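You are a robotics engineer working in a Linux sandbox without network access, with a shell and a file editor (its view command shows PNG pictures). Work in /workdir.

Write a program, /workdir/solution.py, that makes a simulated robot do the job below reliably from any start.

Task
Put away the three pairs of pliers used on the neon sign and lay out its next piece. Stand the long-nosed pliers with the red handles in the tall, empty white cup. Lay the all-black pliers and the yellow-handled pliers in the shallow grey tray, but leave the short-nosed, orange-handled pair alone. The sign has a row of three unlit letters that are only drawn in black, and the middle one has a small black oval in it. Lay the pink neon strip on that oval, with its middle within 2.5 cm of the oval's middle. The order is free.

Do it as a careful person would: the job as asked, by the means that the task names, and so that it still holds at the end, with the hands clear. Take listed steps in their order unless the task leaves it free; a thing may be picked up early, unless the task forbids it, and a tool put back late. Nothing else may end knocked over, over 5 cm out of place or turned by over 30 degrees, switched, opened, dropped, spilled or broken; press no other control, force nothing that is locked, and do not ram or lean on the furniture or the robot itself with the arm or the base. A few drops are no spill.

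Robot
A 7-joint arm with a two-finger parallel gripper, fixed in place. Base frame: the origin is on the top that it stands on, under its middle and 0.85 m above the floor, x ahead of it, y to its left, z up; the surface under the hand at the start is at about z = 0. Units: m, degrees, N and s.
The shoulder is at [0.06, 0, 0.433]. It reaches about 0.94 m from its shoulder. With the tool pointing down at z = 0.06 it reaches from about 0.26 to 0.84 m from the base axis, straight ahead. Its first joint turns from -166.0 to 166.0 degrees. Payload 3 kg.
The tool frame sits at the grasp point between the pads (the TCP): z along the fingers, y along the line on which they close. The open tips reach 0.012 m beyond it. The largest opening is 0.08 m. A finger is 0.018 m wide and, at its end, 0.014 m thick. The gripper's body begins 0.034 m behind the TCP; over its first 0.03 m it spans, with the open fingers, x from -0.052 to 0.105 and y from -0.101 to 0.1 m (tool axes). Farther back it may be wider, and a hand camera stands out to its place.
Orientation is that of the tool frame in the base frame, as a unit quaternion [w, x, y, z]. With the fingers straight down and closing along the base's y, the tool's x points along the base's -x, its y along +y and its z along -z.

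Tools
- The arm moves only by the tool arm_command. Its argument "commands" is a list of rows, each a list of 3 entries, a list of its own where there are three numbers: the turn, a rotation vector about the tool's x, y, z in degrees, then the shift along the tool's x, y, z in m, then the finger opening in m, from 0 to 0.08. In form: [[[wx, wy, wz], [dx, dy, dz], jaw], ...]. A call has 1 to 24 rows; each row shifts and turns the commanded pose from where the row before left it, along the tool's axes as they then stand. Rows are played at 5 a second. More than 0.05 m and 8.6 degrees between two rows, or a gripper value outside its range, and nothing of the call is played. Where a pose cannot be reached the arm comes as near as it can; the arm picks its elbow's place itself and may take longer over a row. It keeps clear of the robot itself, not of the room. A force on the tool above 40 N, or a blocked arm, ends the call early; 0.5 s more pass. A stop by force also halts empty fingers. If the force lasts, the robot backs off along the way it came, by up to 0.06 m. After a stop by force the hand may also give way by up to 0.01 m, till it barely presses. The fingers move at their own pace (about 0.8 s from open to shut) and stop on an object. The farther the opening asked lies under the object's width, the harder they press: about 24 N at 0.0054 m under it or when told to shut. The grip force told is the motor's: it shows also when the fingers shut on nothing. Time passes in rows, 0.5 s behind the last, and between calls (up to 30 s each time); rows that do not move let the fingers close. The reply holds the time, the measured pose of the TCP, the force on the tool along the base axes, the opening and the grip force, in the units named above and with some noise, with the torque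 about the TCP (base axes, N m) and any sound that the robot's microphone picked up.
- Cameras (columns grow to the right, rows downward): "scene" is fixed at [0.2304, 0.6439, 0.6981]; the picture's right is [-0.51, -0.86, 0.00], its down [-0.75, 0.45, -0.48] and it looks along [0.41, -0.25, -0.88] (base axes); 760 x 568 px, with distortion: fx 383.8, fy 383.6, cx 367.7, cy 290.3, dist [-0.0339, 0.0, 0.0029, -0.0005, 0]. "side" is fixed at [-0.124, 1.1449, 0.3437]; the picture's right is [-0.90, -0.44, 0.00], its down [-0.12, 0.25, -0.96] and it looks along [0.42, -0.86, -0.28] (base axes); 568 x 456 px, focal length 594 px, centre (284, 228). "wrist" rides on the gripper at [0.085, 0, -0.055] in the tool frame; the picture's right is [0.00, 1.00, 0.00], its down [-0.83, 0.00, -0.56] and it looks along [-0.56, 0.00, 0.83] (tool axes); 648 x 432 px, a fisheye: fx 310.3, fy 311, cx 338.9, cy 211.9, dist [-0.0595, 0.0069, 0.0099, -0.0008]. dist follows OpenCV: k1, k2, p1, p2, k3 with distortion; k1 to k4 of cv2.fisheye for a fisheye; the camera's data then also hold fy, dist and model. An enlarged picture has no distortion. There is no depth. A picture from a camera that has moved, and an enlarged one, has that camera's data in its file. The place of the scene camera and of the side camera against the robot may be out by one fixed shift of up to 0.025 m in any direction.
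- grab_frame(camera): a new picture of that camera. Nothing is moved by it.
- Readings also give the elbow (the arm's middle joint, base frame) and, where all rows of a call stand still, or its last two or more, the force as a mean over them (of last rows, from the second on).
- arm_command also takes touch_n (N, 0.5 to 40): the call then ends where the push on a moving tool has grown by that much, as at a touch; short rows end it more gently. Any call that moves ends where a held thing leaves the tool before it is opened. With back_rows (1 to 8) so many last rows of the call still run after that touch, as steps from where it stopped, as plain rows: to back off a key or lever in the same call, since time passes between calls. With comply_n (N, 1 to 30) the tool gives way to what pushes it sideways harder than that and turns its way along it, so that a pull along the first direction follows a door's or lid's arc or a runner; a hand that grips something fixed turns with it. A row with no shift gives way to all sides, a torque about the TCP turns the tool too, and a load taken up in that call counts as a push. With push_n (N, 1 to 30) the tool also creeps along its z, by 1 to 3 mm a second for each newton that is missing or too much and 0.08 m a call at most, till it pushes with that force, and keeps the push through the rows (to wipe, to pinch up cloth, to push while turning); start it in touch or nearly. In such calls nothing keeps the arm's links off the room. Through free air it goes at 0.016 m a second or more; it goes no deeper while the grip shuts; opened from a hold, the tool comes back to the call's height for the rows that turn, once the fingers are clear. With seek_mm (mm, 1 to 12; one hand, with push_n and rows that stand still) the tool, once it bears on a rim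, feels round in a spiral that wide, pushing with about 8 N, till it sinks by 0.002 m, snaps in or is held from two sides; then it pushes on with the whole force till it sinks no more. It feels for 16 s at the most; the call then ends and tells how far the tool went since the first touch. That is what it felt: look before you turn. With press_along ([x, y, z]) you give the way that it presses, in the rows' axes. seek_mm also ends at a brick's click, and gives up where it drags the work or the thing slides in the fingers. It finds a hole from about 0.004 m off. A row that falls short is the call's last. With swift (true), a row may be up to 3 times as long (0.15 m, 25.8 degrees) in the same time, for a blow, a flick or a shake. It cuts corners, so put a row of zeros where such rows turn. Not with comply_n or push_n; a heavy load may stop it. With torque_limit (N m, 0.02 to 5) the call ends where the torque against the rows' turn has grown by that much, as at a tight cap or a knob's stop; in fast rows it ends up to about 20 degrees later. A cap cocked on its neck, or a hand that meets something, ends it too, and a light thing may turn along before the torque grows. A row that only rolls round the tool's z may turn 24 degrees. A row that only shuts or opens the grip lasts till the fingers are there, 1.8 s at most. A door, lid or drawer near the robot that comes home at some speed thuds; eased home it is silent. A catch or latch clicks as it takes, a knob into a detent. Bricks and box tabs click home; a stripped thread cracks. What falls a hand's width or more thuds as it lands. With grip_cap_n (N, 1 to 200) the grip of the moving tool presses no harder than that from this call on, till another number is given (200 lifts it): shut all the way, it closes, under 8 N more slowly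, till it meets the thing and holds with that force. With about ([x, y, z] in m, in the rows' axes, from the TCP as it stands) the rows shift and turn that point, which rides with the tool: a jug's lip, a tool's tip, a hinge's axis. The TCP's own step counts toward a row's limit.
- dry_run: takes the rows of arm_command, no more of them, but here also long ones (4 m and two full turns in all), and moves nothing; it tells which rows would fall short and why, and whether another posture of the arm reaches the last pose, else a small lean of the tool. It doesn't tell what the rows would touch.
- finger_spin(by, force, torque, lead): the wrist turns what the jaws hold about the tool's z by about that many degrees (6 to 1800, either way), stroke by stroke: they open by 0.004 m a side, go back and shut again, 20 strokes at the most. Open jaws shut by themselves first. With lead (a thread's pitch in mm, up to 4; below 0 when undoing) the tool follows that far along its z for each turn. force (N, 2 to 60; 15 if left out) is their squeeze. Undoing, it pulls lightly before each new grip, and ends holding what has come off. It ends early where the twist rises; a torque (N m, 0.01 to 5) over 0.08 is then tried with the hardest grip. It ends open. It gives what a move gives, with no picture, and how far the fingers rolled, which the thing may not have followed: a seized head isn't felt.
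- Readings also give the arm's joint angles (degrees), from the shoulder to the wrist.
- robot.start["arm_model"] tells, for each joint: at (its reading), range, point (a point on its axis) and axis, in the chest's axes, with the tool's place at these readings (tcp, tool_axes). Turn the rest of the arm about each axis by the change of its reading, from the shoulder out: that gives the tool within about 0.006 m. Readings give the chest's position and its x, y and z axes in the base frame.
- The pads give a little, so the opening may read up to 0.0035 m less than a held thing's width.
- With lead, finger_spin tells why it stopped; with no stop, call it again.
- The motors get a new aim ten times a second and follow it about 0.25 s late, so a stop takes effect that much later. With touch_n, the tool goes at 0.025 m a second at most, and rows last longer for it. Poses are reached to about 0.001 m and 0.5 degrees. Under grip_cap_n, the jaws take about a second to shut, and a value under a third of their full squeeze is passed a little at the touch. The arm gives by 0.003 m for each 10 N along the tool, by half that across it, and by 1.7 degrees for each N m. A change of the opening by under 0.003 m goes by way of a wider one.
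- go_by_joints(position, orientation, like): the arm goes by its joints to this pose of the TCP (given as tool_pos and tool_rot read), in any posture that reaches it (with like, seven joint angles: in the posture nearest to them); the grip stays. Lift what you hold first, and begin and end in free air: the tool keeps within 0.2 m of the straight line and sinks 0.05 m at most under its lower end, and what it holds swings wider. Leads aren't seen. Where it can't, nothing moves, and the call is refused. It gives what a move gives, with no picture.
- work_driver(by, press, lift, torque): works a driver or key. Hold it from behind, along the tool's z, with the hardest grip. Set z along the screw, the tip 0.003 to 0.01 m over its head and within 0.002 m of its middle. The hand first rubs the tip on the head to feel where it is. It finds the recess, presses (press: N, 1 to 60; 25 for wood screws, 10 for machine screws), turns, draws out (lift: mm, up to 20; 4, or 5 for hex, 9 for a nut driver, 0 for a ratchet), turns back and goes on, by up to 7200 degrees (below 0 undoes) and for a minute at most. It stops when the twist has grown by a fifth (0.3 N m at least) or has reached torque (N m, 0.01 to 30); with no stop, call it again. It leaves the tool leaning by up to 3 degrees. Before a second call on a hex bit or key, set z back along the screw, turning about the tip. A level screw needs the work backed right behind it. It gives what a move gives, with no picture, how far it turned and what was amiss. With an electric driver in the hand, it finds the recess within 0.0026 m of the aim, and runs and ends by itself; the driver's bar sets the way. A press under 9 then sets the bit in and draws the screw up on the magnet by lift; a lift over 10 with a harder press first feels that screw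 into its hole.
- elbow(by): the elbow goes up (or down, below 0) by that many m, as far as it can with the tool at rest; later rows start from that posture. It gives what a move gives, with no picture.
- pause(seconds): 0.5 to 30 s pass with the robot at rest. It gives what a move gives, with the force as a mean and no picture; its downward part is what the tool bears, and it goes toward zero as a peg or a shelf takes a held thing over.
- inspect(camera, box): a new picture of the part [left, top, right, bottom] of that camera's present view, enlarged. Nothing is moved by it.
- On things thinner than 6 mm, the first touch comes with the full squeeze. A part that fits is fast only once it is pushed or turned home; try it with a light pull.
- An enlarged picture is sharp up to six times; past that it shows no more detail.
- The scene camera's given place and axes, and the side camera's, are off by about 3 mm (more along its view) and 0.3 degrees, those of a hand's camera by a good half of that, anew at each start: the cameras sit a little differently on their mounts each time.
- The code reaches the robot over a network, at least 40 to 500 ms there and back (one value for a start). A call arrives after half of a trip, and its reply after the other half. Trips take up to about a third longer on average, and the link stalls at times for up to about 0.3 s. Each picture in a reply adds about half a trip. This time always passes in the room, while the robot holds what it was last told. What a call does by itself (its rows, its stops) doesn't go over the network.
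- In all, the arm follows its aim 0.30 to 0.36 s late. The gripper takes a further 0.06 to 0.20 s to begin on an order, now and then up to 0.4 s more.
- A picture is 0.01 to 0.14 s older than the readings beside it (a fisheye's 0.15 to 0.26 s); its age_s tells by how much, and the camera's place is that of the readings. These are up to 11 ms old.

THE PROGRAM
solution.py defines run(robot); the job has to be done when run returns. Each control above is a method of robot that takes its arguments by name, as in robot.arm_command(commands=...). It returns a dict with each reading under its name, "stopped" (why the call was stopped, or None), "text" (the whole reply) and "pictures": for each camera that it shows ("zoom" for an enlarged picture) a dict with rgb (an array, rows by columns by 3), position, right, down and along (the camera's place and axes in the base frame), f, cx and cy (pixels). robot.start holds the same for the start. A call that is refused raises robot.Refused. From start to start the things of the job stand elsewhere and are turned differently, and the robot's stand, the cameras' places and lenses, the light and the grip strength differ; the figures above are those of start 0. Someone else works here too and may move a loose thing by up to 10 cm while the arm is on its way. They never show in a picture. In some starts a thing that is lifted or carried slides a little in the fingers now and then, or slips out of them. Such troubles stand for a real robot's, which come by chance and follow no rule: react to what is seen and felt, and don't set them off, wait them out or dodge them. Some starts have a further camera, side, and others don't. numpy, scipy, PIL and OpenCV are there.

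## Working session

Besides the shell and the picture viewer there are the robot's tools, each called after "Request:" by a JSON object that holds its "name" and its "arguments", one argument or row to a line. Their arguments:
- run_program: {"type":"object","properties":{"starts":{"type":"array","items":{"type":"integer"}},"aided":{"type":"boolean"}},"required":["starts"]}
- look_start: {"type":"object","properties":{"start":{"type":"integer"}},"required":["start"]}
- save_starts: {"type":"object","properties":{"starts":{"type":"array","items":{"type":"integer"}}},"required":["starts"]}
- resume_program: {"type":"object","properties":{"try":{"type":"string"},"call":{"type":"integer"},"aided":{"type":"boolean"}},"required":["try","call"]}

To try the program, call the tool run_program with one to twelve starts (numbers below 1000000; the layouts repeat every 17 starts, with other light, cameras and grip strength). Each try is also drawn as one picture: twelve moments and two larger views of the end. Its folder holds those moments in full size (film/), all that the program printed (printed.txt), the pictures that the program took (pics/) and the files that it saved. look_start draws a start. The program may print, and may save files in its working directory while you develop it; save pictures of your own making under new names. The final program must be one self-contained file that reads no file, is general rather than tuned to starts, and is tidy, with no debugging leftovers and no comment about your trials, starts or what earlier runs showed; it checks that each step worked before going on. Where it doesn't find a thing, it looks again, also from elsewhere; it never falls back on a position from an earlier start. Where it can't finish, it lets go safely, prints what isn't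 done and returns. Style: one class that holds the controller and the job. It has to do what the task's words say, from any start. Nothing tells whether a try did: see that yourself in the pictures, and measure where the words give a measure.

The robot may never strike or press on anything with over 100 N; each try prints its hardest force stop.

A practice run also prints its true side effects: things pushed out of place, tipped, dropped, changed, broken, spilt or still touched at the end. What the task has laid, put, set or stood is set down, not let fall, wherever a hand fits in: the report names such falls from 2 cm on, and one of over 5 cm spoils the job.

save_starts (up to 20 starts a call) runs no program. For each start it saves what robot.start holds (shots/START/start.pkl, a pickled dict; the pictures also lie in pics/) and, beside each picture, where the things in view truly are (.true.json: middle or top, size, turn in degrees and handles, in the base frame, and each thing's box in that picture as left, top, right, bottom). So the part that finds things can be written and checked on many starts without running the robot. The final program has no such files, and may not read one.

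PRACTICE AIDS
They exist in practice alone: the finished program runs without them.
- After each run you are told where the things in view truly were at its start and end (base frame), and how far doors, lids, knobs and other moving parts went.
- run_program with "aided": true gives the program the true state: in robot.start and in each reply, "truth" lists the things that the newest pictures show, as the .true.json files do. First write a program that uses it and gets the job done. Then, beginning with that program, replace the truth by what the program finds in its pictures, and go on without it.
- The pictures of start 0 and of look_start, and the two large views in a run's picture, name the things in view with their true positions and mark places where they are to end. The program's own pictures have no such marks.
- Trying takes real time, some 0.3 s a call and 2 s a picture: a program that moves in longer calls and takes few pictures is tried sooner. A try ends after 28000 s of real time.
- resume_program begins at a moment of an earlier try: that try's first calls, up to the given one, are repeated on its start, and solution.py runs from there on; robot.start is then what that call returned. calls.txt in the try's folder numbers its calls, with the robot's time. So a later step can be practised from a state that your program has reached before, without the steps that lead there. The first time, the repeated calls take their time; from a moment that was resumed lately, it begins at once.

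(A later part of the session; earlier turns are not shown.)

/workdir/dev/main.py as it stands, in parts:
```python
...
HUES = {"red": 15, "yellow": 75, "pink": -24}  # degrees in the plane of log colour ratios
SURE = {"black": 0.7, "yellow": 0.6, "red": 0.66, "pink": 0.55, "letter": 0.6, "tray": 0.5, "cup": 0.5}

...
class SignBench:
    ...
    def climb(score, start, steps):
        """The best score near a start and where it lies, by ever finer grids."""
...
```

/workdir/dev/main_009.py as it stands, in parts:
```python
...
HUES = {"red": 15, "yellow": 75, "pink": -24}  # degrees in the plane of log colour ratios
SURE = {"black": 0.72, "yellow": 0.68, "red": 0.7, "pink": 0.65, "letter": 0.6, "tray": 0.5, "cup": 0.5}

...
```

```bash
cd /workdir; cat -n dev/main.py | sed -n 430,1000p
```

```text
   430	            trials = best + grid * steps * 0.82 ** k
   431	            scores = score(trials)
   432	            best = trials[np.argmax(scores)]
   433	        return scores.max(), best
   434	
   435	    def candidates(self, picture, name, centre, span, gape, upturned):
   436	        """Rough poses within span of a centre, from correlating edge directions in a plan view."""
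   437	        layers = [layer._replace(points=opened(layer.points, layer.points, gape), normals=opened(layer.normals, layer.points, gape))
   438	                  for layer in self.layers(name, upturned)]
   439	        size, cell = np.linalg.norm(layers[0].points[:, :2], axis=1).max(), 0.002
   440	        count = cv2.getOptimalDFTSize(int(2 * (span + size) / cell))
   441	        ticks = (np.arange(count) - count // 2) * cell
   442	        x, y = np.meshgrid(centre[0] + ticks, centre[1] + ticks)
   443	        channels = []
   444	        for layer in layers:
   445	            plan = self.sample(picture, layer.cue, np.dstack([x, y, np.full_like(x, layer.points[0, 2])]))
   446	            slope_y, slope_x = np.nan_to_num(np.gradient(cv2.GaussianBlur(plan, (5, 5), 0.8)))
   447	            power, faint = (2, 0.015 ** 2) if layer.cue == "lines" else (1, 0.04)
   448	            field = (slope_x + 1j * slope_y) ** power
   449	            field /= np.abs(field) + faint
   450	            channels += [(layer, power, part, cv2.dft(cv2.GaussianBlur(np.float32(part(field)), (0, 0), 0.6)))
   451	                         for part in (np.real, np.imag)]
   452	        best, best_yaw = np.full(x.shape, -1, np.float32), np.zeros(x.shape)
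   453	        for yaw in np.arange(0, {"cup": 1, "tray": 180}.get(name, 360), np.degrees(2 * cell / size)):
   454	            total, spin = 0, turn("z", yaw).T
   455	            for layer, power, part, spectrum in channels:
   456	                columns, rows, _ = np.round(layer.points @ spin / cell).astype(int).T
   457	                kernel = np.zeros(x.shape, np.float32)
   458	                np.add.at(kernel, (rows, columns), layer.weights * part((layer.normals @ spin @ [1, 1j, 0]) ** power))
   459	                total = total + cv2.mulSpectrums(spectrum, cv2.dft(kernel), 0, conjB=True)
   460	            score = cv2.idft(total, flags=cv2.DFT_REAL_OUTPUT)
   461	            best_yaw[score > best] = yaw
   462	            best = np.maximum(best, score)
   463	        best[np.hypot(x - centre[0], y - centre[1]) > span] = -1
   464	        peaks = np.flatnonzero(best == cv2.dilate(best, np.ones((5, 5), np.uint8)))
   465	        return [np.array([x.flat[k], y.flat[k], best_yaw.flat[k], gape, upturned]) for k in peaks[np.argsort(-best.flat[peaks])[:6]]]
   466	
   467	    def fit(self, picture, name, start):
   468	        """The score and pose of the best fit of a thing near a rough pose; no score if its colour is wrong."""
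   469	        layers = self.layers(name, start[4])
   470	        middle = layers[0].points[:, 0].mean()
   471	
   472	        def changed(changes):
   473	            poses = start + changes
   474	            poses[..., :3] -= middle * (heading(poses[..., 2]) - heading(start[2]))
   475	            poses[..., 3] = poses[..., 3].clip(0)
   476	            return poses
   477	
   478	        def score(changes):
   479	            poses = changed(changes)
   480	            return self.agreement(picture, layers, turn("z", poses[:, 2]), ground(poses), poses[:, 3])
   481	
   482	        steps = np.array([0.0015, 0.0015, 1.2 * (name != "cup"), 1.5 * (name in HANDLES), 0])
   483	        quality, change = self.climb(score, np.zeros(5), steps)
   484	        return quality * (name not in GOALS or self.has_colour(picture, name, layers[0], changed(change))), changed(change)
   485	
   486	    def has_colour(self, picture, name, layer, pose):
   487	        """Whether the outline at this pose is filled with the thing's colour, and if black, is not another pair's."""
   488	        inside, outside = (laid(opened(layer.points + depth * layer.normals, layer.points, pose[3]), pose)[None]
   489	                           for depth in (0.003, -0.003))
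   490	        if layer.cue != "dark":
   491	            return np.mean(np.abs(wrapped(self.sample(picture, "hue", inside) - HUES[name])) < 16) > 0.5
   492	        background = np.median(np.nan_to_num(self.sample(picture, "dark", outside)))
   493	        apart = np.median(cKDTree(self.outlines(name)).query(ground(inside))[0])
   494	        return apart > 0.004 and np.mean(self.sample(picture, "dark", inside) > background + 0.28) > 0.75
   495	
   496	    def match(self, picture, name, centre, span, gape=0, upturned=False):
   497	        """The score and pose of the likeliest place of a thing within span of a centre."""
   498	        found = [self.fit(picture, name, rough) for rough in self.candidates(picture, name, centre, span, gape, upturned)]
   499	        return max(found, key=lambda entry: entry[0])
   500	
   501	    def spot(self, picture, name, centre, span):
   502	        """Notes a thing's pose if the picture shows it within span of a centre."""
   503	        best = (0, None)
   504	        for gape, upturned in product((0, 8, 16, 24, 32) if name in HANDLES else (0,), range(1 + (name in ("red", "yellow")))):
   505	            best = max(best, self.match(picture, name, centre, span, gape, upturned), key=lambda entry: entry[0])
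   506	            if best[0] > SURE[name] + 0.08:
   507	                break
   508	        if best[0] < SURE[name]:
   509	            return False
   510	        self.poses[name], self.leads[name] = best[1], [best[1]]
   511	        return True
   512	
   513	    def spot_again(self, picture, name):
   514	        """Refines a thing's pose from a close picture; tells whether it is still there."""
   515	        known = self.poses[name]
   516	        starts = [known] + self.candidates(picture, name, known, 0.02, known[3], known[4])
   517	        found = [self.fit(picture, name, start) for start in starts if abs(wrapped(start[2] - known[2])) < 12]
   518	        quality, pose = max(found, key=lambda entry: entry[0])
   519	        if quality > SURE[name] - 0.12:
   520	            self.poses[name] = pose
   521	        return quality > SURE[name] - 0.12
   522	
   523	    def spot_neighbours(self, picture, name, centre):
   524	        for other in ("tray", *GOALS):
   525	            if other not in (name, self.held) and other in self.poses:
   526	                if np.linalg.norm(ground(self.poses[other]) - ground(centre)) < 0.25:
   527	                    self.spot(picture, other, self.poses[other], 0.12)
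   528	
   529	    def look_at(self, point, height, side=0):
   530	        """A picture of a point from a camera at that height, past the side of a held thing; None if out of reach."""
   531	        yaws, pitches = np.array(list(product((0, -30, 30), (20, 10, 0, -10, -20, 32)))).T
   532	        axes = downward(azimuth(point) + side + yaws, pitches)
   533	        rays = axes @ turn("y", 8 - CAMERA_PITCH) @ [0, 0.55 if self.held else 0, 1]
   534	        places = point + rays * (height - point[2]) / rays[:, 2:] - axes @ CAMERA
   535	        for k in np.flatnonzero(self.reachable(places, axes)):
   536	            self.travel(places[k], axes[k])
   537	            return self.photograph()
   538	        return None
   539	
   540	    def spot_tubes(self, pictures, centre):
   541	        """Notes the lit tubes round a place: unlike a reflection they shine at one spot in both pictures."""
   542	        ticks = np.arange(-75, 76) * 0.002
   543	        grid = np.dstack([*np.meshgrid(centre[0] + ticks, centre[1] + ticks), np.full((len(ticks),) * 2, 0.015)])
   544	        before, now = (self.sample(picture, "light", grid) > np.percentile(picture["light"], 99.5) - 0.17 for picture in pictures)
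   545	        lit = cv2.morphologyEx(np.uint8(now) & cv2.dilate(np.uint8(before), np.ones((3, 3))), cv2.MORPH_OPEN, np.ones((2, 2)))
   546	        self.tubes = ground(grid[lit > 0])
   547	
   548	    def survey(self, names, sweep):
   549	        """Looks over the bench from high up and notes where each thing may be, likeliest first."""
   550	        found = {name: [] for name in names}
   551	        for radius, angle in sweep:
   552	            centre = SHOULDER + radius * heading(angle)
   553	            picture = self.look_at(centre, 0.62)
   554	            for name in names:
   555	                may_be_upturned = name in ("red", "yellow") and name in self.homes
   556	                found[name] += [self.match(picture, name, centre, 0.45, 0, upturned) for upturned in range(1 + may_be_upturned)]
   557	        for name in names:
   558	            ranked = sorted(found[name], key=lambda entry: -entry[0])
   559	            self.leads[name] = [pose for quality, pose in ranked[:3] if quality > SURE[name] - 0.15]
   560	            if ranked[0][0] > SURE[name]:
   561	                self.poses[name] = ranked[0][1]
   562	
   563	    def locate(self, name):
   564	        """Finds a thing from close by, searching anew if it is not where it was; gives the picture."""
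   565	        level = CUP_HEIGHT * (name == "cup")
   566	        for sweep in (None,) if self.held else (None, *SWEEPS):
   567	            if sweep:
   568	                self.survey([name], sweep)
   569	            for side, lead in product((0, 45), self.leads[name]):
   570	                picture = self.look_at(ground(lead) + level * UP, LOOK_HEIGHTS.get(name, 0.33), side)
   571	                if picture and self.spot(picture, name, lead, 0.2):
   572	                    return picture
   573	        raise LookupError(f"nothing like the {name} one was found")
   574	
   575	    def is_unmoved(self, picture, name):
   576	        """Whether a thing that the picture shows only in part fits best where it was last seen."""
   577	        known = self.poses[name]
   578	        _, pose = self.match(picture, name, known, 0.12)
   579	        return np.linalg.norm(ground(pose - known)) < 0.008 and abs(wrapped(2 * (pose[2] - known[2]))) < 6
   580	
   581	    def gauged_grasp(self, picture):
   582	        """The grasp as it now is, if the held thing has slid or tipped in the fingers."""
   583	        layers, grasp = self.layers(self.held, self.grasp.upturned), self.grasp
   584	
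   585	        def score(changes):
   586	            spins = self.axes @ np.swapaxes(downward(grasp.flip, grasp.pitch + changes[:, 3]), -1, -2)
   587	            gripped = changes[:, :3] + [grasp.station, grasp.offset, grasp.height]
   588	            quality = self.agreement(picture, layers, spins, self.place - (spins @ gripped[..., None])[..., 0])
   589	            return quality - np.abs(changes) @ [2, 0, 12, 0.003]
   590	
   591	        changes = np.array(list(product(np.arange(-10, 11) * 0.003, np.arange(-2, 3) * 0.0012, (0, -0.003, 0.003), range(-40, 41, 4))))
   592	        level = self.climb(score, np.zeros(4), np.array([2 * MM, MM, 0, 0]))
   593	        free = self.climb(score, changes[np.argmax(score(changes))], np.array([MM, MM, MM, 1.5]))
   594	        quality, (slid, _, sunk, tipped) = free if free[0] > level[0] + 0.08 else level
   595	        if quality < 0.4:
   596	            return grasp
   597	        return grasp._replace(station=grasp.station + slid, pitch=grasp.pitch + tipped, height=grasp.height + sunk)
   598	
   599	    def is_same_hold(self, before):
   600	        return abs(self.grasp.station - before.station) < 0.006 and abs(self.grasp.pitch - before.pitch) < 6
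   601	
   602	    def rim_is_round_hand(self):
   603	        """Whether the cup's rim, seen from just above it, is still where the hand is going down."""
   604	        picture, rim = self.photograph(), ring(CUP_RADIUS)
   605	        layer = Layer("lines", rim[:, :3] + CUP_HEIGHT * UP, rim[:, 3:], np.ones(len(rim)))
   606	        shifts = np.array(list(product(np.arange(-12, 13) * MM, np.arange(-12, 13) * MM, (-0.002, 0, 0.002))))
   607	        return self.agreement(picture, [layer], np.eye(3), ground(self.poses["cup"]) + shifts).max() > 0.35
   608	
   609	    # ---------------------------------------------------------------- planning
   610	
   611	    def rated_grasps(self, name):
   612	        """All grasps with their merit, best first: room for the fingers counts most."""
   613	        pose, rated = self.poses[name], []
   614	        obstacles, bodies = self.obstacles(name), (self.body(name, pose[3]), self.body(name, 0))
   615	        holds = [(station, 0, 0.4 * rank) for rank, station in enumerate(STATIONS[name])]
   616	        for station, side, drawback in holds + [(station, side, 4.5) for station, side in MAKESHIFTS[name]]:
   617	            across, shut = (body[(np.abs(body[:, 0] - station * MM) < 0.01) & (body[:, 1] * side >= 0), 1] for body in bodies)
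   618	            slacks = (0.003, 0.004, 0.005) if side else (0.003, 0.004, 0.005, 0.006, 0.008)
   619	            for (steepness, pitch), flip, slack in product(enumerate(PITCHES[name]), (0, 180), slacks):
   620	                grasp = Grasp(station * MM, (across.min() + across.max()) / 2, flip, pitch, np.ptp(shut), np.ptp(across) + 2 * slack)
   621	                room = obstacles.query(laid(self.footprint(grasp), pose))[0].min()
   622	                missed = sum(2 * (abs(miss.station - grasp.station) + abs(miss.offset - grasp.offset) < 0.005)
   623	                             + (miss.flip == flip) + (abs(miss.jaw - grasp.jaw) < MM) for miss in self.misses[name])
   624	                detour = 6 * (name == "red" and not self.suits_cup(name, grasp))
   625	                merit = min(room, slack, 0.006) / MM - 5 * (room < 0.0025) - 10 * slack
   626	                merit -= max(drawback, detour) + steepness + flip / 120 + missed
   627	                if grasp.jaw <= 0.08 and not (side and pose[3] > 12):
   628	                    rated.append((merit, grasp))
   629	        return sorted(rated, reverse=True)
   630	
   631	    def plan_grasp(self, name):
   632	        """The best grasp from which the thing can also be put in its place."""
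   633	        rated, best = self.rated_grasps(name), {}
   634	        places, axes = map(np.array, zip(*[self.hand_at(self.poses[name], grasp) for _, grasp in rated]))
   635	        usable = self.reachable(places + 0.015 * UP, axes) & self.reachable(places + HOVER * UP, axes)
   636	        for merit, grasp in compress(rated, usable & self.clear_of_cup(places, axes)):
   637	            best.setdefault((grasp.flip, grasp.pitch, self.suits_cup(name, grasp)), (merit, grasp))
   638	        plans = []
   639	        for merit, grasp in best.values():
   640	            if plans and merit < max(plans)[0] - 4:
   641	                break
   642	            release = self.plan_insertion(grasp) if self.suits_cup(name, grasp) else self.plan_release(name, grasp)
   643	            if release:
   644	                plans.append((merit + 0.2 * release.merit, grasp))
   645	        if not plans:
   646	            raise LookupError("no grasp is within reach")
   647	        return max(plans)[1]
   648	
   649	    @staticmethod
   650	    def suits_cup(name, grasp):
   651	        """Whether pliers held like this can be turned nose down and reach the cup's floor."""
   652	        pitch = grasp.pitch + PLIERS_LEAN * np.cos(np.radians(grasp.flip))
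   653	        return name == "red" and grasp.station < -0.068 and abs(grasp.offset) < 0.005 and abs(pitch) < 92
   654	
   655	    def tray_poses(self, name, grasp):
   656	        """Poses in which pliers and the open fingers fit into the tray, with the points that they cover."""
   657	        tray, body = self.poses["tray"], self.body(name, 0)
   658	        spots = np.array(list(product(np.arange(-9, 10) * 0.009, np.arange(-9, 10) * 0.006, [0], range(0, 360, 30))))
   659	        yaws, middle = tray[2] + spots[:, 3], (body[:, 0].min() + body[:, 0].max()) / 2
   660	        poses = laid(spots[:, :3], tray) - middle * heading(yaws) + np.outer(yaws, UP)
   661	        points = laid(np.vstack([body, self.footprint(grasp)])[::2], poses)
   662	        fits = self.room_in_tray(points) > 0.004
   663	        return poses[fits], points[fits]
   664	
   665	    def reach_left(self, points, other):
   666	        """For each set of covered points, how far the arm must still reach to lay the other pliers beside it."""
   667	        grasp = Grasp(STATIONS[other][0] * MM, 0, 0, 0, 0.045, 0.06)
   668	        poses, other_points = self.tray_poses(other, grasp)
   669	
   670	        def cells(covered):
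   671	            columns, rows = np.moveaxis(np.int32((covered[..., :2] - self.poses["tray"][:2]) / 0.01 + 20), -1, 0)
   672	            marks = np.zeros((len(covered), 40, 40), np.float32)
   673	            for right, up in product((0, 1), (0, 1)):
   674	                marks[np.arange(len(covered))[:, None], rows + up, columns + right] = 1
   675	            return marks.reshape(len(covered), -1)
   676	
   677	        reaches = np.linalg.norm(self.hand_at(poses, grasp)[0] - SHOULDER, axis=1)
   678	        return np.where(cells(points) @ cells(other_points).T > 0, 1, reaches).min(axis=1)
   679	
   680	    def plan_release(self, name, grasp, at_home=False):
   681	        """The best way to lay a thing in its place or where it first lay, leaning the hand if that is far; or None."""
   682	        in_tray = GOALS[name] == "tray" and not at_home
   683	        if in_tray:
   684	            poses, points = self.tray_poses(name, grasp)
   685	        else:
   686	            poses = self.homes[name][None]
   687	            if name == "pink" and not at_home:
   688	                poses = self.poses["letter"] + np.outer(np.arange(0, 360, 30), np.eye(5)[2])
   689	            points = laid(np.vstack([self.body(name, 0), self.footprint(grasp)]), poses)
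   690	        places, axes = self.hand_at(poses, grasp)
   691	        room, reach = self.obstacles(name).query(points)[0].min(axis=1), np.linalg.norm(places - SHOULDER, axis=1)
   692	        merit = -np.abs(wrapped(poses[:, 2] + grasp.flip - azimuth(places))) / 90 - 30 * (room < 0.004)
   693	        if in_tray:
   694	            other = "yellow" if name == "black" else "black"
   695	            if other not in self.poses or self.room_in_tray(ground(self.poses[other])[None]) < 0:
   696	                reach = np.maximum(reach, self.reach_left(points, other))
   697	        merit += room.clip(0, 0.012) / MM - 20 * (reach - 0.6) - 250 * (reach - EASY_REACH).clip(0)
   698	        outward, leans = heading(azimuth(places)), np.array([0, 4, 8, 12, 16])
   699	        lifts = np.outer(((places[:, None] - points) @ outward[..., None]).max(axis=(1, 2)), np.sin(np.radians(leans)))
   700	        merits = merit[:, None] - 0.4 * lifts / MM
   701	        options = np.argwhere(lifts < 0.016)
   702	        options = options[np.argsort(-merits[tuple(options.T)])]
   703	        for start in range(0, len(options), 200):
   704	            k, lean = options[start:start + 200].T
   705	            leaning = Rotation.from_rotvec(leans[lean, None] * np.cross(outward[k], UP), degrees=True).as_matrix() @ axes[k]
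   706	            heights = grasp.height + lifts[k, lean]
   707	            usable = self.reachable(places[k] + np.outer(heights, UP), leaning) & self.clear_of_cup(places[k], leaning)
   708	            for n in np.flatnonzero(usable):
   709	                return Release(merits[k[n], lean[n]], places[k[n]], leaning[n], heights[n])
   710	        return None
   711	
   712	    def plan_insertion(self, grasp):
   713	        """The best way to bring the held pliers nose down onto the floor of the cup, or None."""
   714	        pitch = grasp.pitch + PLIERS_LEAN * np.cos(np.radians(grasp.flip))
   715	        cup = ground(self.poses["cup"])
   716	        height = FLOOR_HEIGHT + (HEADS["red"][1] * MM - grasp.station) * np.sin(np.radians(PLIERS_LEAN))
   717	        ways = azimuth(cup) + np.array([80, 65, 95, 50, -80, -65, -50, 35, -35])
   718	        axes, places = downward(ways + 180 * (pitch > 0), pitch), cup - CUP_SETBACK * heading(ways)
   719	        usable = self.reachable(places + height * UP, axes) & self.reachable(places + (height + CUP_HEIGHT) * UP, axes)
   720	        return next((Release(16, places[k], axes[k], height) for k in np.flatnonzero(usable)), None)
   721	
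   722	    # ---------------------------------------------------------------- the job
   723	
   724	    def pick(self, name):
   725	        self.set_jaw(0.08)
   726	        if GOALS[name] not in self.poses or name == "red":
   727	            picture = self.locate(GOALS[name])
   728	            if name == "red" and self.is_done(name, picture):
   729	                return
   730	        picture = self.locate(name)
   731	        self.homes.setdefault(name, self.poses[name])
   732	        self.spot_neighbours(picture, name, self.poses[name])
   733	        for _ in range(2):
   734	            grasp = self.plan_grasp(name)
   735	            place, axes = self.hand_at(self.poses[name], grasp)
   736	            self.travel(place + HOVER * UP, axes)
   737	            close_up = self.photograph()
   738	            if not self.spot_again(close_up, name):
   739	                self.misses[name].append(grasp._replace(station=1))
   740	                raise RuntimeError("it is no longer where it was")
   741	            self.spot_tubes((picture, close_up), place)
   742	            grasp = self.plan_grasp(name)
   743	            if self.hand_at(self.poses[name], grasp)[1][:, 1] @ axes[:, 1] > 0:
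   744	                break
   745	        else:
   746	            raise RuntimeError("no grasp is sure")
   747	        place, axes = self.hand_at(self.poses[name], grasp)
   748	        self.jaw = float(grasp.jaw)
   749	        if not self.slide(place + HOVER * UP, axes):
   750	            raise RuntimeError("the arm was stopped on its way")
   751	        if self.lower(place, axes, grasp.height, 4) < 0.023 + 0.005 * min(len(self.misses[name]), 8):
   752	            self.set_jaw(0.0)
   753	        width = self.reading["width"]
   754	        if not max(0.003, grasp.width - 0.014) < width < min(grasp.width + 0.005, grasp.jaw - 0.003):
   755	            self.misses[name].append(grasp)
   756	            self.let_go(grasp.jaw)
   757	            raise RuntimeError("the fingers did not get round it")
   758	        self.held = name
   759	        self.grasp = grasp._replace(jaw=width + 0.012, height=self.place[2], upturned=self.poses[name][4])
   760	        self.slide(self.place + 0.03 * UP, step=0.01)
   761	        self.misses[name] = []
   762	
   763	    def let_go(self, width):
   764	        self.held = None
   765	        self.set_jaw(min(width, 0.08))
   766	        self.slide(self.place + 0.02 * UP, step=0.01)
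   767	        self.rise(HOVER)
   768	
   769	    def release(self):
   770	        self.leads[self.held] = [self.place]
   771	        self.poses.pop(self.held)
   772	        self.let_go(self.grasp.jaw)
   773	
   774	    def bring_over_goal(self, name):
   775	        """Carries the held thing over its place, again if the place or the hold has changed meanwhile."""
   776	        for _ in range(TRIES):
   777	            before = self.grasp
   778	            plan = self.plan_release(name, before._replace(pitch=np.clip(before.pitch, -10, 40)))
   779	            if plan is None:
   780	                raise RuntimeError("there is no free place within reach")
   781	            self.travel(plan.place + HOVER * UP, plan.axes)
   782	            picture = self.photograph()
   783	            self.grasp = self.gauged_grasp(picture)
   784	            if not self.is_unmoved(picture, GOALS[name]):
   785	                known = self.poses[GOALS[name]]
   786	                self.spot_neighbours(self.locate(GOALS[name]), name, known)
   787	                if np.linalg.norm(ground(self.poses[GOALS[name]] - known)) > 0.005:
   788	                    continue
   789	                self.travel(plan.place + HOVER * UP, plan.axes)
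   790	            if self.is_same_hold(before):
   791	                return plan
   792	        raise RuntimeError("its place keeps changing")
   793	
   794	    def lay(self, name, leeway):
   795	        """Sets the held thing down in the tray or on the oval."""
   796	        _, place, axes, height = self.bring_over_goal(name)
   797	        if self.lower(place, axes, height, 3) > height + 0.008 + leeway:
   798	            self.rise(HOVER)
   799	            self.spot_neighbours(self.locate(GOALS[name]), name, place)
   800	            raise RuntimeError("something is in the way")
   801	        self.release()
   802	
   803	    def stand_in_cup(self):
   804	        """Brings the held pliers nose down into the cup, watching that its rim is round them, and lets go."""
   805	        for _ in range(2):
   806	            plan = self.plan_insertion(self.grasp)
   807	            if plan is None:
   808	                raise LookupError("the cup is out of reach")
   809	            _, place, axes, height = plan
   810	            above = place + (height + CUP_HEIGHT + 0.025) * UP
   811	            self.travel(above, axes)
   812	            before, self.grasp = self.grasp, self.gauged_grasp(self.photograph())
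   813	            if self.is_same_hold(before):
   814	                break
   815	        if not (self.slide(place + (height + 0.07) * UP, axes, 0.005, touch=2.5) and self.rim_is_round_hand()
   816	                and self.lower(place, axes, height, 3) < height + 0.02):
   817	            self.slide(above, axes, 0.01)
   818	            self.locate("cup")
   819	            raise RuntimeError("the nose did not go into the cup")
   820	        self.slide(self.place + 0.003 * UP)
   821	        self.held = None
   822	        self.poses.pop("red")
   823	        self.leads["red"] = [place]
   824	        self.set_jaw(self.grasp.jaw + 0.003)
   825	        self.slide(self.place - 0.06 * axes[:, 2] + 0.02 * UP, step=0.01)
   826	        self.rise(above[2])
   827	
   828	    def put_back(self):
   829	        """Sets the held thing down where it first lay or, failing that, right under the hand."""
   830	        name = self.held
   831	        plan = self.plan_release(name, self.grasp, at_home=True)
   832	        if plan:
   833	            with suppress(self.robot.Refused):
   834	                self.travel(plan.place + HOVER * UP, plan.axes)
   835	        self.lower(ground(self.place), self.axes, self.grasp.height, 3)
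   836	        self.release()
   837	
   838	    def is_done(self, name, picture):
   839	        """Whether a fresh picture of its place shows the thing there."""
   840	        goal = self.poses[GOALS[name]]
   841	        if name == "red":
   842	            mouth = np.stack([ring(radius)[:, :3] for radius in np.linspace(0.01, CUP_RADIUS, 12)]) + CUP_HEIGHT * UP
   843	            return np.mean(self.sample(picture, "red", laid(mouth, goal)) > 0.35) > 0.015
   844	        if not self.spot(picture, name, goal, 0.15):
   845	            return False
   846	        pose = self.poses[name]
   847	        if name == "pink":
   848	            return np.linalg.norm(ground(pose - goal)) < 0.01
   849	        return self.room_in_tray(laid(self.body(name, pose[3]), pose)) > -0.006
   850	
   851	    def put_away(self, name, attempt):
   852	        """One go at a step, from wherever the last one left off; tells whether the thing is now in its place."""
   853	        if not self.held:
   854	            self.pick(name)
   855	        if not self.held:
   856	            return True
   857	        if self.suits_cup(name, self.grasp):
   858	            self.stand_in_cup()
   859	        elif name == "red":
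   860	            self.put_back()
   861	            return False
   862	        else:
   863	            self.lay(name, leeway=0.004 * attempt)
   864	        self.set_jaw(0.08)
   865	        return self.is_done(name, self.locate(GOALS[name]))
   866	
   867	    def see_to(self, name):
   868	        for attempt in range(TRIES):
   869	            try:
   870	                if self.put_away(name, attempt):
   871	                    return
   872	            except (RuntimeError, self.robot.Refused) as trouble:
   873	                print(f"{STEPS[name]}: {trouble}")
   874	            except LookupError as trouble:
   875	                print(f"{STEPS[name]}: {trouble}")
   876	                break
   877	        if self.held:
   878	            with suppress(RuntimeError, self.robot.Refused):
   879	                self.put_back()
   880	
   881	    def undone(self):
   882	        names = []
   883	        for goal in ("letter", "tray", "cup"):
   884	            waiting = [name for name in GOALS if GOALS[name] == goal]
   885	            with suppress(RuntimeError, LookupError, self.robot.Refused):
   886	                picture = self.locate(goal)
   887	                waiting = [name for name in waiting if not self.is_done(name, picture)]
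   888	            names += waiting
   889	        return [name for name in GOALS if name in names]
   890	
   891	    def work(self):
   892	        with suppress(RuntimeError, self.robot.Refused):
   893	            self.survey(list(SURE), SWEEPS[0])
   894	        self.homes, waiting = dict(self.poses), list(GOALS)
   895	        for _ in range(ROUNDS):
   896	            for name in waiting:
   897	                self.see_to(name)
   898	            waiting = self.undone()
   899	            if not waiting:
   900	                break
   901	        print("Not done: " + ", ".join(STEPS[name] for name in waiting) if waiting else "All done.")
   902	
   903	
   904	def run(robot):
   905	    SignBench(robot).work()
```

```bash
cd /workdir; cat dev/build.sh; cat dev/dbg.py; cat dev/story.sh; ls runs dev
```

```text
cd /workdir
if [ "$1" = dbg ]; then (cat dev/main.py; echo "FAKE, FORCE = ${2:-0}, ${3:-0}"; cat dev/dbg.py) > solution.py; else cp dev/main.py solution.py; fi
python3 -c "import ast;ast.parse(open('solution.py').read())"


import time, traceback
LOG = open('log.txt', 'w')
def log(*a): print(*a, file=LOG, flush=True)
def rr(x, n=4): return None if x is None else np.round(np.array(x, float), n).tolist()
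KEYS = {'black side pliers': 'black', 'yellow and black pliers': 'yellow', 'long nose pliers': 'red', 'pink neon piece': 'pink', 'white pen cup': 'cup', 'tray for cut strokes': 'tray'}
class Spy:
    def __init__(s, r): s.r = r; s.start = r.start; s.Refused = r.Refused; s.n = 0; s.T = {}; s.drops = {}; s.rng = np.random.default_rng(int(time.time()))
    def __getattr__(s, k):
        def f(**kw):
            s.n += 1
            b = s.b
            if FAKE and k == 'arm_command' and b.held and 'touch_n' not in kw and len(kw['commands']) >= 7 and s.drops.get(b.held, 0) < FAKE and s.rng.random() < 0.8:
                s.drops[b.held] = s.drops.get(b.held, 0) + 1
                rows = kw['commands']; j = min(int(s.rng.integers(1, len(rows) - 1)), 16); log('   FAKE DROP at row', j, 'of', len(rows))
                kw = dict(commands=rows[:j] + [[a, c, 0.08] for a, c, _ in (rows[j:j + 3] + [[[0] * 3, [0] * 3, 0]] * 3)[:3]] + [[[0] * 3, [0] * 3, 0.0]] * 5)
            r = getattr(s.r, k)(**kw)
            if k == 'inspect': log(f'#{s.n} PIC')
            elif k != 'pause': log(f'#{s.n} {k[:3]} t={r["time_s"]}', r['tool_pos'], 'w', r['width'], (r['stopped'] or '').replace('the force on the tool changed by as much as was asked', 'TOUCH').split(';')[0][:90] + (' F' + str(r['force']) if r['stopped'] else ''), r['joint angles'] if k == 'go_by_joints' else '')
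            for t in r.get('truth') or []:
                if t['name'] in KEYS:
                    v = np.r_[t.get('centre') or t['top'], t['yaw'], t.get('tilt', 0)]
                    o = s.T.get(t['name'])
                    if o is None or np.abs(v - o)[:3].max() > 0.002 or np.abs(v - o)[3:].max() > 2:
                        log('      TRUE', KEYS[t['name']], rr(v), 'rel', rr(np.linalg.norm(v[:3] - r['tool_pos'])) if 'tool_pos' in r else ''); s.T[t['name']] = v
            return r
        return f
class Dbg(SignBench):
    def spot_again(s, p, name):
        r = super().spot_again(p, name); log('   match', name, 0, f'{s.q[-1] if r else 0:.2f}', rr(s.poses[name])); return r
    def match(s, p, name, c, span, gape=0, up=False):
        r = super().match(p, name, c, span, gape, up)
        if span < 0.4 or r[0] > SURE[name] - .15: log('   match', name, gape, f'{r[0]:.2f}', rr(r[1]))
        return r
    def plan_grasp(s, name):
        g = super().plan_grasp(name); log('   GRASP', name, rr(g)); return g
    def gauged_grasp(s, p):
        s.q = []; g = super().gauged_grasp(p); log('   GAUGE', s.held, rr(s.q, 2), rr(s.grasp), rr(np.subtract(g, s.grasp))); return g
    def climb(s, *a):
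        r = SignBench.climb(*a); s.q = getattr(s, 'q', [])[-1:] + [r[0]]; return r
    def is_unmoved(s, p, name):
        r = super().is_unmoved(p, name); log('   UNMOVED', name, r); return r
    def agreement(s, p, L, *a):
        r = super().agreement(p, L, *a)
        if len(L[0].points) == 72: log('   RIM', rr(r.max(), 2))
        return r
    def spot_tubes(s, P, c):
        super().spot_tubes(P, c); log('   tubes', len(s.tubes))
    def is_done(s, name, p):
        r = super().is_done(name, p); log('   DONE?', name, r); return r
def print(*a, _p=print, **k):
    if 'file' not in k: _p('>>>', *a, file=LOG, flush=True)
    _p(*a, **k)
if FORCE:
    for k in ('black', 'yellow'): STATIONS[k] = STATIONS[k][:1]
    _rg = SignBench.rated_grasps
    def rg(s, name):
        r = _rg(s, name)
        if name == 'pink' or (name == 'red' and getattr(s, 'moved', 0) > 1): return r
        s.moved = getattr(s, 'moved', 0) + (name == 'red')
        return [x for x in r if (abs(x[1].offset) > .005 if FORCE == 1 else x[1].station > 0)]
    SignBench.rated_grasps = rg
def run(robot):
    b = Dbg(Spy(robot)); b.robot.b = b; t = time.process_time()
    try: b.work()
    except Exception: log(traceback.format_exc()); print('CRASH', traceback.format_exc()[-600:])
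    log('cpu', time.process_time() - t)
# usage: story.sh dir [from to] : events, true poses at rest, best matches
python3 - "$@" <<'PY'
import sys,re,json
L=open(f'/workdir/runs/{sys.argv[1]}/log.txt').read().split('\n');a,b=(int(sys.argv[2]),int(sys.argv[3])) if len(sys.argv)>2 else (0,9999)
n=0;pend={};best={};T={}
def flush():
    if best and a<=n<=b: print(f'#{n} see',' '.join(f'{k}:{v[0]}@{v[1]}' for k,v in best.items()))
    best.clear()
def truth():
    for k,v in pend.items():
        if v[2]<0.09 and a<=n<=b: print('    T',k,str(v).replace(' ',''))
    pend.clear()
for l in L:
    m=re.match(r'#(\d+) ',l)
    if m:
        flush(); n=int(m[1])
        if 'PIC' in l: truth()
        if a<=n<=b and 'stopped' in l and 'TOUCH' not in l or 'left the' in l and a<=n<=b: print(re.sub(r' +',' ',l)[:120])
        elif 'TOUCH' in l and a<=n<=b: print(f'#{n} touch',re.search(r'\[.*?\]',l)[0].replace(' ',''))
        continue
    m=re.match(r'\s+TRUE (\w+) (\[.*?\])',l)
    if m: pend[m[1]]=json.loads(m[2]);continue
    m=re.match(r'\s+match (\w+) \d+ ([\d.]+) (\[.*\])',l)
    if m:
        v=json.loads(m[3])
        if m[1] not in best or float(m[2])>best[m[1]][0]: best[m[1]]=(float(m[2]),f'{v[0]:.3f},{v[1]:.3f},{v[2]:.0f},g{v[3]:.0f}')
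        continue
    if re.search('>>>|GRASP|GAUGE|FAKE|UNMOVED|RIM|DONE|Error',l):
        flush()
        if a<=n<=b: print(l.strip().replace(', ',',')[:110])
PY
dev:
a.png
base.py
build.sh
data.py
dbg.py
e1.txt
e2.txt
ev2.py
ev3.py
ev4.py
evalvis.py
fit.py
fit2.py
geo.py
grid.py
ikmap.py
lg.sh
m_scene0.png
m_scene1.png
m_scene2.png
m_wrist0.png
m_wrist1.png
m_wrist2.png
main.py
main_009.py
main_011.py
mont.py
over.py
over2.py
pic.py
prof.py
shapes.py
shapes2.py
show.sh
story.sh
sum.sh
t1.py
t2.py
tab.py
tg.py
tplan.py
treach.py
truth_script.py
ttube.py
vis.py

runs:
002_start0
003_start0
004_start0
005_start0
006_start0
007_start1
007_start11
007_start2
007_start25
007_start44
007_start5
007_start63
007_start82
008_start0
008_start11
009_start0
009_start11
009_start5
010_start0
010_start5
011_start1
011_start2
011_start3
```

```bash
cd /workdir; python3 - <<'E'
p='dev/main.py'; s=open(p).read()
s=s.replace('SURE = {"black": 0.7,','SURE = {"black": 0.72,')
s=s.replace('''        quality, change = self.climb(score, np.zeros(5), steps)
''','''        quality, change = self.climb(score, np.zeros(5), steps)
        quality -= 0.14 * start[4]  # a black underside is easier to mistake
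''')
open(p,'w').write(s)
E
sh dev/build.sh dbg
```

```text
(no output)
```

Request:
{"name": "run_program", "arguments": {
  "starts": [5,1,2],
  "aided": true
}}

```text
start 5: the program ran to its end; ended at 727 s after 376 calls; force stops 0; side effects: none; picture: runs/012_start5/film.png
truly, at the start (base frame, m): long nose pliers middle [0.322, -0.314, 0.009], turned -149.0 degrees; white pen cup top [0.348, 0.387, 0.004], turned 135.0 degrees; black side pliers middle [0.368, -0.379, 0.009], turned 42.0 degrees; tray for cut strokes top [0.751, 0.168, 0.003], turned 45.0 degrees; yellow and black pliers middle [0.353, -0.465, 0.009], turned 68.0 degrees; pink neon piece middle [0.512, -0.049, 0.01], turned 45.0 degrees; upper letter outline top [0.479, -0.207, 0.004], turned 45.0 degrees; moving handle of the long nose pliers middle [0.348, -0.317, 0.009], turned to 0.0 degrees (shut 0.0, open 32.0); moving handle of the black side pliers middle [0.356, -0.365, 0.009], turned to 0.0 degrees (shut 0.0, open 32.0); soldering iron middle [0.124, -0.439, 0.107], turned -99.0 degrees; glue bottle middle [0.46, -0.46, 0.044], turned 65.0 degrees; moving handle of the yellow and black pliers middle [0.333, -0.463, 0.009], turned to -0.0 degrees (shut 0.0, open 32.0); longer bendable neon piece middle [0.564, -0.377, 0.01], turned 39.0 degrees; segment middle [0.574, -0.37, 0.01], turned to 0.0 degrees (shut -60.0, open 60.0); neon sign middle [0.564, -0.315, 0.008], turned 45.0 degrees; segment middle [0.581, -0.363, 0.01], turned to 0.0 degrees (shut -60.0, open 60.0)
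truly, at the end (base frame, m): long nose pliers middle [0.365, 0.397, 0.087], turned -136.0 degrees; white pen cup top [0.348, 0.387, 0.004], turned 135.0 degrees; black side pliers middle [0.742, 0.179, 0.009], turned -17.0 degrees; tray for cut strokes top [0.751, 0.168, 0.003], turned 45.0 degrees; yellow and black pliers middle [0.765, 0.102, 0.009], turned -4.0 degrees; pink neon piece middle [0.471, -0.234, 0.01], turned -42.0 degrees; upper letter outline top [0.479, -0.207, 0.004], turned 45.0 degrees; moving handle of the long nose pliers middle [0.341, 0.375, 0.103], turned to 28.8 degrees (shut 0.0, open 32.0)
truly, parts that move: moving handle of the long nose pliers turns from 0 (shut) to 32 (open) degrees: 0 at the start, 0 to 28.8 on the way, 28.8 at the end; moving handle of the black side pliers turns from 0 (shut) to 32 (open) degrees: 0 at the start, 0 to 0 on the way, 0 at the end; moving handle of the yellow and black pliers turns from 0 (shut) to 32 (open) degrees: -0 at the start, -0 to -0 on the way, -0 at the end; segment turns from -60 (shut) to 60 (open) degrees: 0 at the start, 0 to 0 on the way, -0 at the end; segment turns from -60 (shut) to 60 (open) degrees: 0 at the start, 0 to 0 on the way, -0 at the end; segment turns from -60 (shut) to 60 (open) degrees: 0 at the start, 0 to 0 on the way, -0 at the end; segment turns from -60 (shut) to 60 (open) degrees: -0 at the start, -0 to -0 on the way, -0 at the end; segment turns from -60 (shut) to 60 (open) degrees: -0 at the start, -0 to -0 on the way, -0 at the end
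black pliers into the tray: it slipped out of the fingers
red pliers into the cup: it slipped out of the fingers
red pliers into the cup: nothing like the red one was found
red pliers into the cup: nothing like the red one was found
red pliers into the cup: nothing like the red one was found
Not done: red pliers into the cup

start 1: the program ran to its end; ended at 1159 s after 530 calls; force stops 0; side effects: none; picture: runs/012_start1/film.png
truly, at the start (base frame, m): long nose pliers middle [0.45, 0.056, 0.009], turned -104.0 degrees; white pen cup top [0.123, 0.628, 0.004], turned 19.0 degrees; black side pliers middle [0.528, 0.043, 0.009], turned 87.0 degrees; tray for cut strokes top [0.412, 0.7, 0.003], turned 90.0 degrees; yellow and black pliers middle [0.578, -0.029, 0.009], turned 113.0 degrees; pink neon piece middle [0.397, 0.378, 0.01], turned 90.0 degrees; upper letter outline top [0.485, 0.243, 0.004], turned 90.0 degrees; neon sign middle [0.622, 0.226, 0.008], turned 90.0 degrees; segment middle [0.669, 0.215, 0.01], turned to 0.0 degrees (shut -60.0, open 60.0); segment middle [0.667, 0.195, 0.01], turned to 0.0 degrees (shut -60.0, open 60.0); longer bendable neon piece middle [0.666, 0.182, 0.01], turned 84.0 degrees; moving handle of the long nose pliers middle [0.471, 0.072, 0.009], turned to 0.0 degrees (shut 0.0, open 32.0); moving handle of the black side pliers middle [0.51, 0.044, 0.009], turned to 0.0 degrees (shut 0.0, open 32.0); glue bottle middle [0.65, 0.05, 0.044], turned 110.0 degrees; length of soft neon flex middle [0.186, 0.29, 0.005]; neon flex coil middle [0.706, 0.569, 0.039], turned 90.0 degrees
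truly, at the end (base frame, m): long nose pliers middle [0.137, 0.607, 0.088], turned 126.0 degrees; white pen cup top [0.123, 0.628, 0.004], turned 19.0 degrees; black side pliers middle [0.41, 0.723, 0.009], turned -152.0 degrees; tray for cut strokes top [0.412, 0.7, 0.003], turned 90.0 degrees; yellow and black pliers middle [0.493, 0.672, 0.009], turned 59.0 degrees; pink neon piece middle [0.497, 0.22, 0.01], turned 34.0 degrees; upper letter outline top [0.485, 0.243, 0.004], turned 90.0 degrees; moving handle of the long nose pliers middle [0.146, 0.635, 0.105], turned to 21.5 degrees (shut 0.0, open 32.0); marker pen middle [0.23, 0.85, 0.009], turned 170.0 degrees; moving handle of the black side pliers middle [0.419, 0.706, 0.009], turned to 0.0 degrees (shut 0.0, open 32.0)
truly, parts that move: segment turns from -60 (shut) to 60 (open) degrees: 0 at the start, 0 to 0 on the way, 0 at the end; segment turns from -60 (shut) to 60 (open) degrees: 0 at the start, 0 to 0 on the way, 0 at the end; moving handle of the long nose pliers turns from 0 (shut) to 32 (open) degrees: 0 at the start, 0 to 21.5 on the way, 21.5 at the end; moving handle of the black side pliers turns from 0 (shut) to 32 (open) degrees: 0 at the start, 0 to 0.1 on the way, 0 at the end; moving handle of the yellow and black pliers turns from 0 (shut) to 32 (open) degrees: -0 at the start, -0 to 4.8 on the way, -0 at the end; segment turns from -60 (shut) to 60 (open) degrees: 0 at the start, 0 to 0 on the way, 0 at the end; segment turns from -60 (shut) to 60 (open) degrees: -0 at the start, -0 to -0 on the way, -0 at the end; segment turns from -60 (shut) to 60 (open) degrees: -0 at the start, -0 to -0 on the way, -0 at the end
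black pliers into the tray: it slipped out of the fingers
yellow pliers into the tray: it slipped out of the fingers
yellow pliers into the tray: the fingers did not get round it
yellow pliers into the tray: the fingers did not get round it
yellow pliers into the tray: it slipped out of the fingers
red pliers into the cup: it slipped out of the fingers
red pliers into the cup: it slipped out of the fingers
red pliers into the cup: it slipped out of the fingers
red pliers into the cup: the nose did not go into the cup
red pliers into the cup: nothing like the red one was found
red pliers into the cup: nothing like the red one was found
red pliers into the cup: nothing like the red one was found
Not done: red pliers into the cup

start 2: the program ran to its end; ended at 1042 s after 507 calls; force stops 1, the hardest at 52 N; side effects: iron cord was pushed out of place; picture: runs/012_start2/film.png
truly, at the start (base frame, m): long nose pliers middle [0.45, 0.056, 0.009], turned -104.0 degrees; white pen cup top [0.042, 0.647, 0.004], turned 101.0 degrees; black side pliers middle [0.528, 0.043, 0.009], turned 87.0 degrees; tray for cut strokes top [0.412, 0.7, 0.003], turned 90.0 degrees; yellow and black pliers middle [0.578, -0.029, 0.009], turned 113.0 degrees; pink neon piece middle [0.397, 0.378, 0.01], turned 90.0 degrees; upper letter outline top [0.485, 0.243, 0.004], turned 90.0 degrees; length of soft neon flex middle [0.186, 0.29, 0.005]
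truly, at the end (base frame, m): long nose pliers middle [0.043, 0.651, 0.082], turned -4.0 degrees; white pen cup top [0.049, 0.645, 0.004], turned 103.0 degrees; black side pliers middle [0.378, 0.709, 0.009], turned -151.0 degrees; tray for cut strokes top [0.412, 0.7, 0.003], turned 90.0 degrees; yellow and black pliers middle [0.458, 0.662, 0.009], turned -139.0 degrees; pink neon piece middle [0.496, 0.22, 0.01], turned 35.0 degrees; upper letter outline top [0.485, 0.243, 0.004], turned 90.0 degrees; moving handle of the long nose pliers middle [0.033, 0.635, 0.101], turned to 1.6 degrees (shut 0.0, open 32.0); marker pen middle [0.23, 0.85, 0.009], turned 170.0 degrees
truly, parts that move: moving handle of the black side pliers turns from 0 (shut) to 32 (open) degrees: 0 at the start, 0 to 1.3 on the way, 0 at the end; moving handle of the long nose pliers turns from 0 (shut) to 32 (open) degrees: 0 at the start, 0 to 1.6 on the way, 1.6 at the end; moving handle of the yellow and black pliers turns from 0 (shut) to 32 (open) degrees: -0 at the start, -0 to -0 on the way, 0 at the end; segment turns from -60 (shut) to 60 (open) degrees: 0 at the start, 0 to 0 on the way, 0 at the end; segment turns from -60 (shut) to 60 (open) degrees: -0 at the start, -0 to -0 on the way, -0 at the end; segment turns from -60 (shut) to 60 (open) degrees: 0 at the start, 0 to 0 on the way, 0 at the end; segment turns from -60 (shut) to 60 (open) degrees: 0 at the start, 0 to 0 on the way, 0 at the end; segment turns from -60 (shut) to 60 (open) degrees: -0 at the start, -0 to -0 on the way, -0 at the end
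black pliers into the tray: it slipped out of the fingers
black pliers into the tray: the fingers did not get round it
black pliers into the tray: it slipped out of the fingers
red pliers into the cup: it slipped out of the fingers
red pliers into the cup: the arm was stopped on its way
red pliers into the cup: nothing like the red one was found
red pliers into the cup: nothing like the red one was found
red pliers into the cup: nothing like the red one was found
Not done: red pliers into the cup
```

```bash
cd /workdir; sh dev/story.sh 012_start5 | head -120
```

```text
    T red [0.322,-0.314,0.009,-149.0,0.0]
    T cup [0.348,0.387,0.004,135.0,0.0]
    T black [0.368,-0.379,0.009,42.0,0.0]
    T tray [0.751,0.168,0.003,45.0,0.0]
    T yellow [0.353,-0.465,0.009,68.0,0.0]
    T pink [0.512,-0.049,0.01,45.0,0.0]
#3 see black:0.94@0.407,-0.333,43,g0 yellow:0.73@0.360,-0.433,65,g0 red:0.94@0.307,-0.332,213,g0 pink:0.88@0.514,-0.046,45,g0 letter:0.91@0.471,-0.230,45,g0
#6 see black:0.9@0.410,-0.332,43,g2 red:0.86@0.312,-0.333,214,g1 pink:0.84@0.513,-0.050,44,g0 letter:0.92@0.471,-0.232,45,g0 tray:0.66@0.752,0.167,135,g0 cup:0.42@0.827,-0.129,0,g0
#9 see pink:0.81@0.519,-0.049,46,g0 tray:0.57@0.755,0.165,135,g0 cup:0.61@0.349,0.386,0,g0
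#12 see cup:0.76@0.347,0.388,0,g0
#16 see black:0.87@0.409,-0.332,43,g0 yellow:0.77@0.361,-0.432,65,g0 red:0.96@0.308,-0.333,213,g0
GRASP black [-0.05,0.0,0.0,0.0,0.0413,0.0537,0.017,0.0]
#20 see black:0.82@0.408,-0.336,42,g0
GRASP black [-0.05,0.0,0.0,0.0,0.0413,0.0533,0.017,0.0]
#23 touch [0.3714,-0.369,0.0165]
#27 arm t=66.9 [0.6151, -0.0204, 0.1093] w 0.0 stopped in row 16: the held thing left the tool F[0.2, 1.4, -0.1] 
>>> black pliers into the tray: it slipped out of the fingers
    T black [0.512,-0.156,0.009,20.0,0.0]
#32 see black:0.81@0.571,-0.128,21,g0 pink:0.93@0.514,-0.048,45,g0
GRASP black [-0.05,0.0,0.0,0.0,0.0413,0.0533,0.017,0.0]
#36 see black:0.86@0.569,-0.129,21,g0
GRASP black [-0.05,0.0,0.0,0.0,0.0413,0.0533,0.017,0.0]
#39 touch [0.5233,-0.1458,0.0166]
GAUGE black [0.71,0.77] [-0.05,0.0,0.0,0.0,0.0413,0.0484,0.0176,0.0] [0.0013,0.0,0.0,0.0,0.0,0.0,0.0,0.0]
#45 see tray:0.31@0.750,0.172,135,g0
UNMOVED tray True
#47 touch [0.7573,0.1816,0.0176]
    T black [0.741,0.179,0.009,-17.0,0.0]
#56 see tray:0.59@0.753,0.166,135,g0 black:0.9@0.802,0.168,344,g0
DONE? black True
#60 see yellow:0.77@0.362,-0.432,65,g0 red:0.96@0.308,-0.332,213,g1
GRASP yellow [-0.035,0.0,0.0,0.0,0.0493,0.0613,0.017,0.0]
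#64 see yellow:0.67@0.362,-0.431,66,g1
GRASP yellow [-0.028,0.0,0.0,0.0,0.0475,0.0598,0.017,0.0]
#67 touch [0.3512,-0.4578,0.0163]
GAUGE yellow [0.57,0.6] [-0.028,0.0,0.0,0.0,0.0475,0.0539,0.0172,0.0] [0.0002,0.0,0.0,0.0,0.0,0.0,0.0,0.0]
#73 see tray:0.24@0.757,0.126,45,g0
UNMOVED tray False
#76 see tray:0.5@0.751,0.169,135,g0 black:0.76@0.803,0.165,346,g4
#79 touch [0.7753,0.1039,0.0172]
    T yellow [0.765,0.102,0.009,-4.0,0.0]
#88 see tray:0.59@0.753,0.166,135,g0 yellow:0.75@0.801,0.105,355,g0
DONE? yellow True
#92 see cup:0.63@0.348,0.387,0,g0
DONE? red False
#95 see red:0.96@0.308,-0.333,213,g0
GRASP red [-0.087,0.0,180.0,25.0,0.0455,0.0575,0.017,0.0]
#99 see red:0.96@0.309,-0.333,213,g2
GRASP red [-0.087,0.0,180.0,25.0,0.0455,0.0598,0.017,0.0]
#102 touch [0.3815,-0.2862,0.0191]
#106 arm t=211.6 [0.3763, 0.0636, 0.1731] w 0.0001 stopped in row 14: the held thing left the tool F[0.4, -0.1, -0.9] 
>>> red pliers into the cup: it slipped out of the fingers
    T red [0.362,-0.15,0.009,-142.0,180.0]
#111 see cup:0.64@0.348,0.386,0,g0
DONE? red False
#114 see red:0.77@0.343,-0.157,216,g0 pink:0.9@0.517,-0.049,44,g0
GRASP red [-0.087,0.0,180.0,25.0,0.0455,0.0575,0.017,0.0]
#118 see red:0.87@0.342,-0.157,216,g0
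GRASP red [-0.087,0.0,180.0,25.0,0.0455,0.0575,0.017,0.0]
#121 touch [0.4114,-0.1043,0.0191]
GAUGE red [0.95,0.95] [-0.087,0.0,180.0,25.0,0.0455,0.0524,0.0206,1.0] [-0.0054,0.0,0.0,0.0,0.0,0.0,0.0,0.0]
RIM 0.46
#133 touch [0.3576,0.374,0.1632]
    T red [0.365,0.397,0.087,-136.0,90.0]
#142 see cup:0.55@0.348,0.386,0,g0
DONE? red False
#146 see cup:0.55@0.348,0.386,0,g0
DONE? red False
#149 see red:0.37@0.356,0.573,22,g29
#152 see red:0.35@0.175,0.390,31,g10
#155 see red:0.59@0.860,-0.419,255,g0
#158 see red:0.54@0.880,-0.372,72,g0
#167 see red:0.54@0.810,-0.528,248,g7
#170 see red:0.57@0.796,-0.545,33,g5
#173 see red:0.5@0.865,-0.285,78,g2
#176 see red:0.5@0.891,-0.304,71,g5
#179 see red:0.51@0.315,0.635,200,g0
#188 see red:0.56@0.767,-0.573,232,g0
#194 see red:0.52@0.774,-0.568,239,g2
#197 see red:0.47@0.309,0.515,70,g35
#200 see red:0.58@0.875,-0.407,265,g0
#203 see red:0.33@0.439,0.686,228,g6
>>> red pliers into the cup: nothing like the red one was found
#207 see pink:0.92@0.515,-0.048,45,g0
GRASP pink [0.0,-0.0018,0.0,0.0,0.0085,0.0205,0.017,0.0]
#210 see pink:0.94@0.517,-0.046,44,g0
GRASP pink [0.0,-0.0018,0.0,0.0,0.0085,0.0205,0.017,0.0]
#213 touch [0.5183,-0.0492,0.0165]
GAUGE pink [0.75,0.85] [0.0,-0.0018,0.0,0.0,0.0085,0.0196,0.0163,0.0] [0.0031,0.0,0.0,-6.3178,0.0,0.0,0.0,0.0]
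#219 see letter:0.68@0.472,-0.230,44,g0
UNMOVED letter True
GAUGE pink [0.87,0.87] [0.0031,-0.0018,0.0,-6.3178,0.0085,0.0196,0.0163,0.0] [-0.0018,0.0,0.0,0.0,0.0,0.0,0.0,
#222 see letter:0.69@0.471,-0.230,44,g0
UNMOVED letter True
#224 touch [0.4715,-0.237,0.0216]
    T pink [0.471,-0.234,0.01,-42.0,0.0]
#233 see letter:0.82@0.472,-0.231,44,g0 pink:0.92@0.473,-0.236,318,g0
DONE? pink True
#236 see letter:0.83@0.472,-0.231,44,g0 pink:0.92@0.473,-0.236,318,g0
DONE? pink True
#239 see tray:0.6@0.753,0.167,135,g0 black:0.9@0.802,0.168,344,g0
DONE? black True
#239 see yellow:0.7@0.800,0.100,352,g0
DONE? yellow True
#242 see cup:0.56@0.349,0.386,0,g0
DONE? red False
#246 see cup:0.53@0.351,0.386,0,g0
DONE? red False
#249 see red:0.53@0.841,-0.472,57,g0
#252 see red:0.49@0.310,0.514,68,g34
#255 see red:0.57@0.872,-0.415,264,g0
#258 see red:0.34@0.136,0.673,313,g33
#261 see red:0.59@0.859,-0.426,255,g0
#264 see red:0.55@0.884,-0.281,88,g0
#273 see red:0.54@0.890,-0.299,73,g5
#276 see red:0.54@0.836,-0.481,56,g0
#279 see red:0.52@0.891,-0.307,71,g6
#282 see red:0.52@0.891,-0.306,71,g6
#288 see red:0.52@0.684,0.930,48,g0
#294 see red:0.57@0.836,-0.488,49,g0
```

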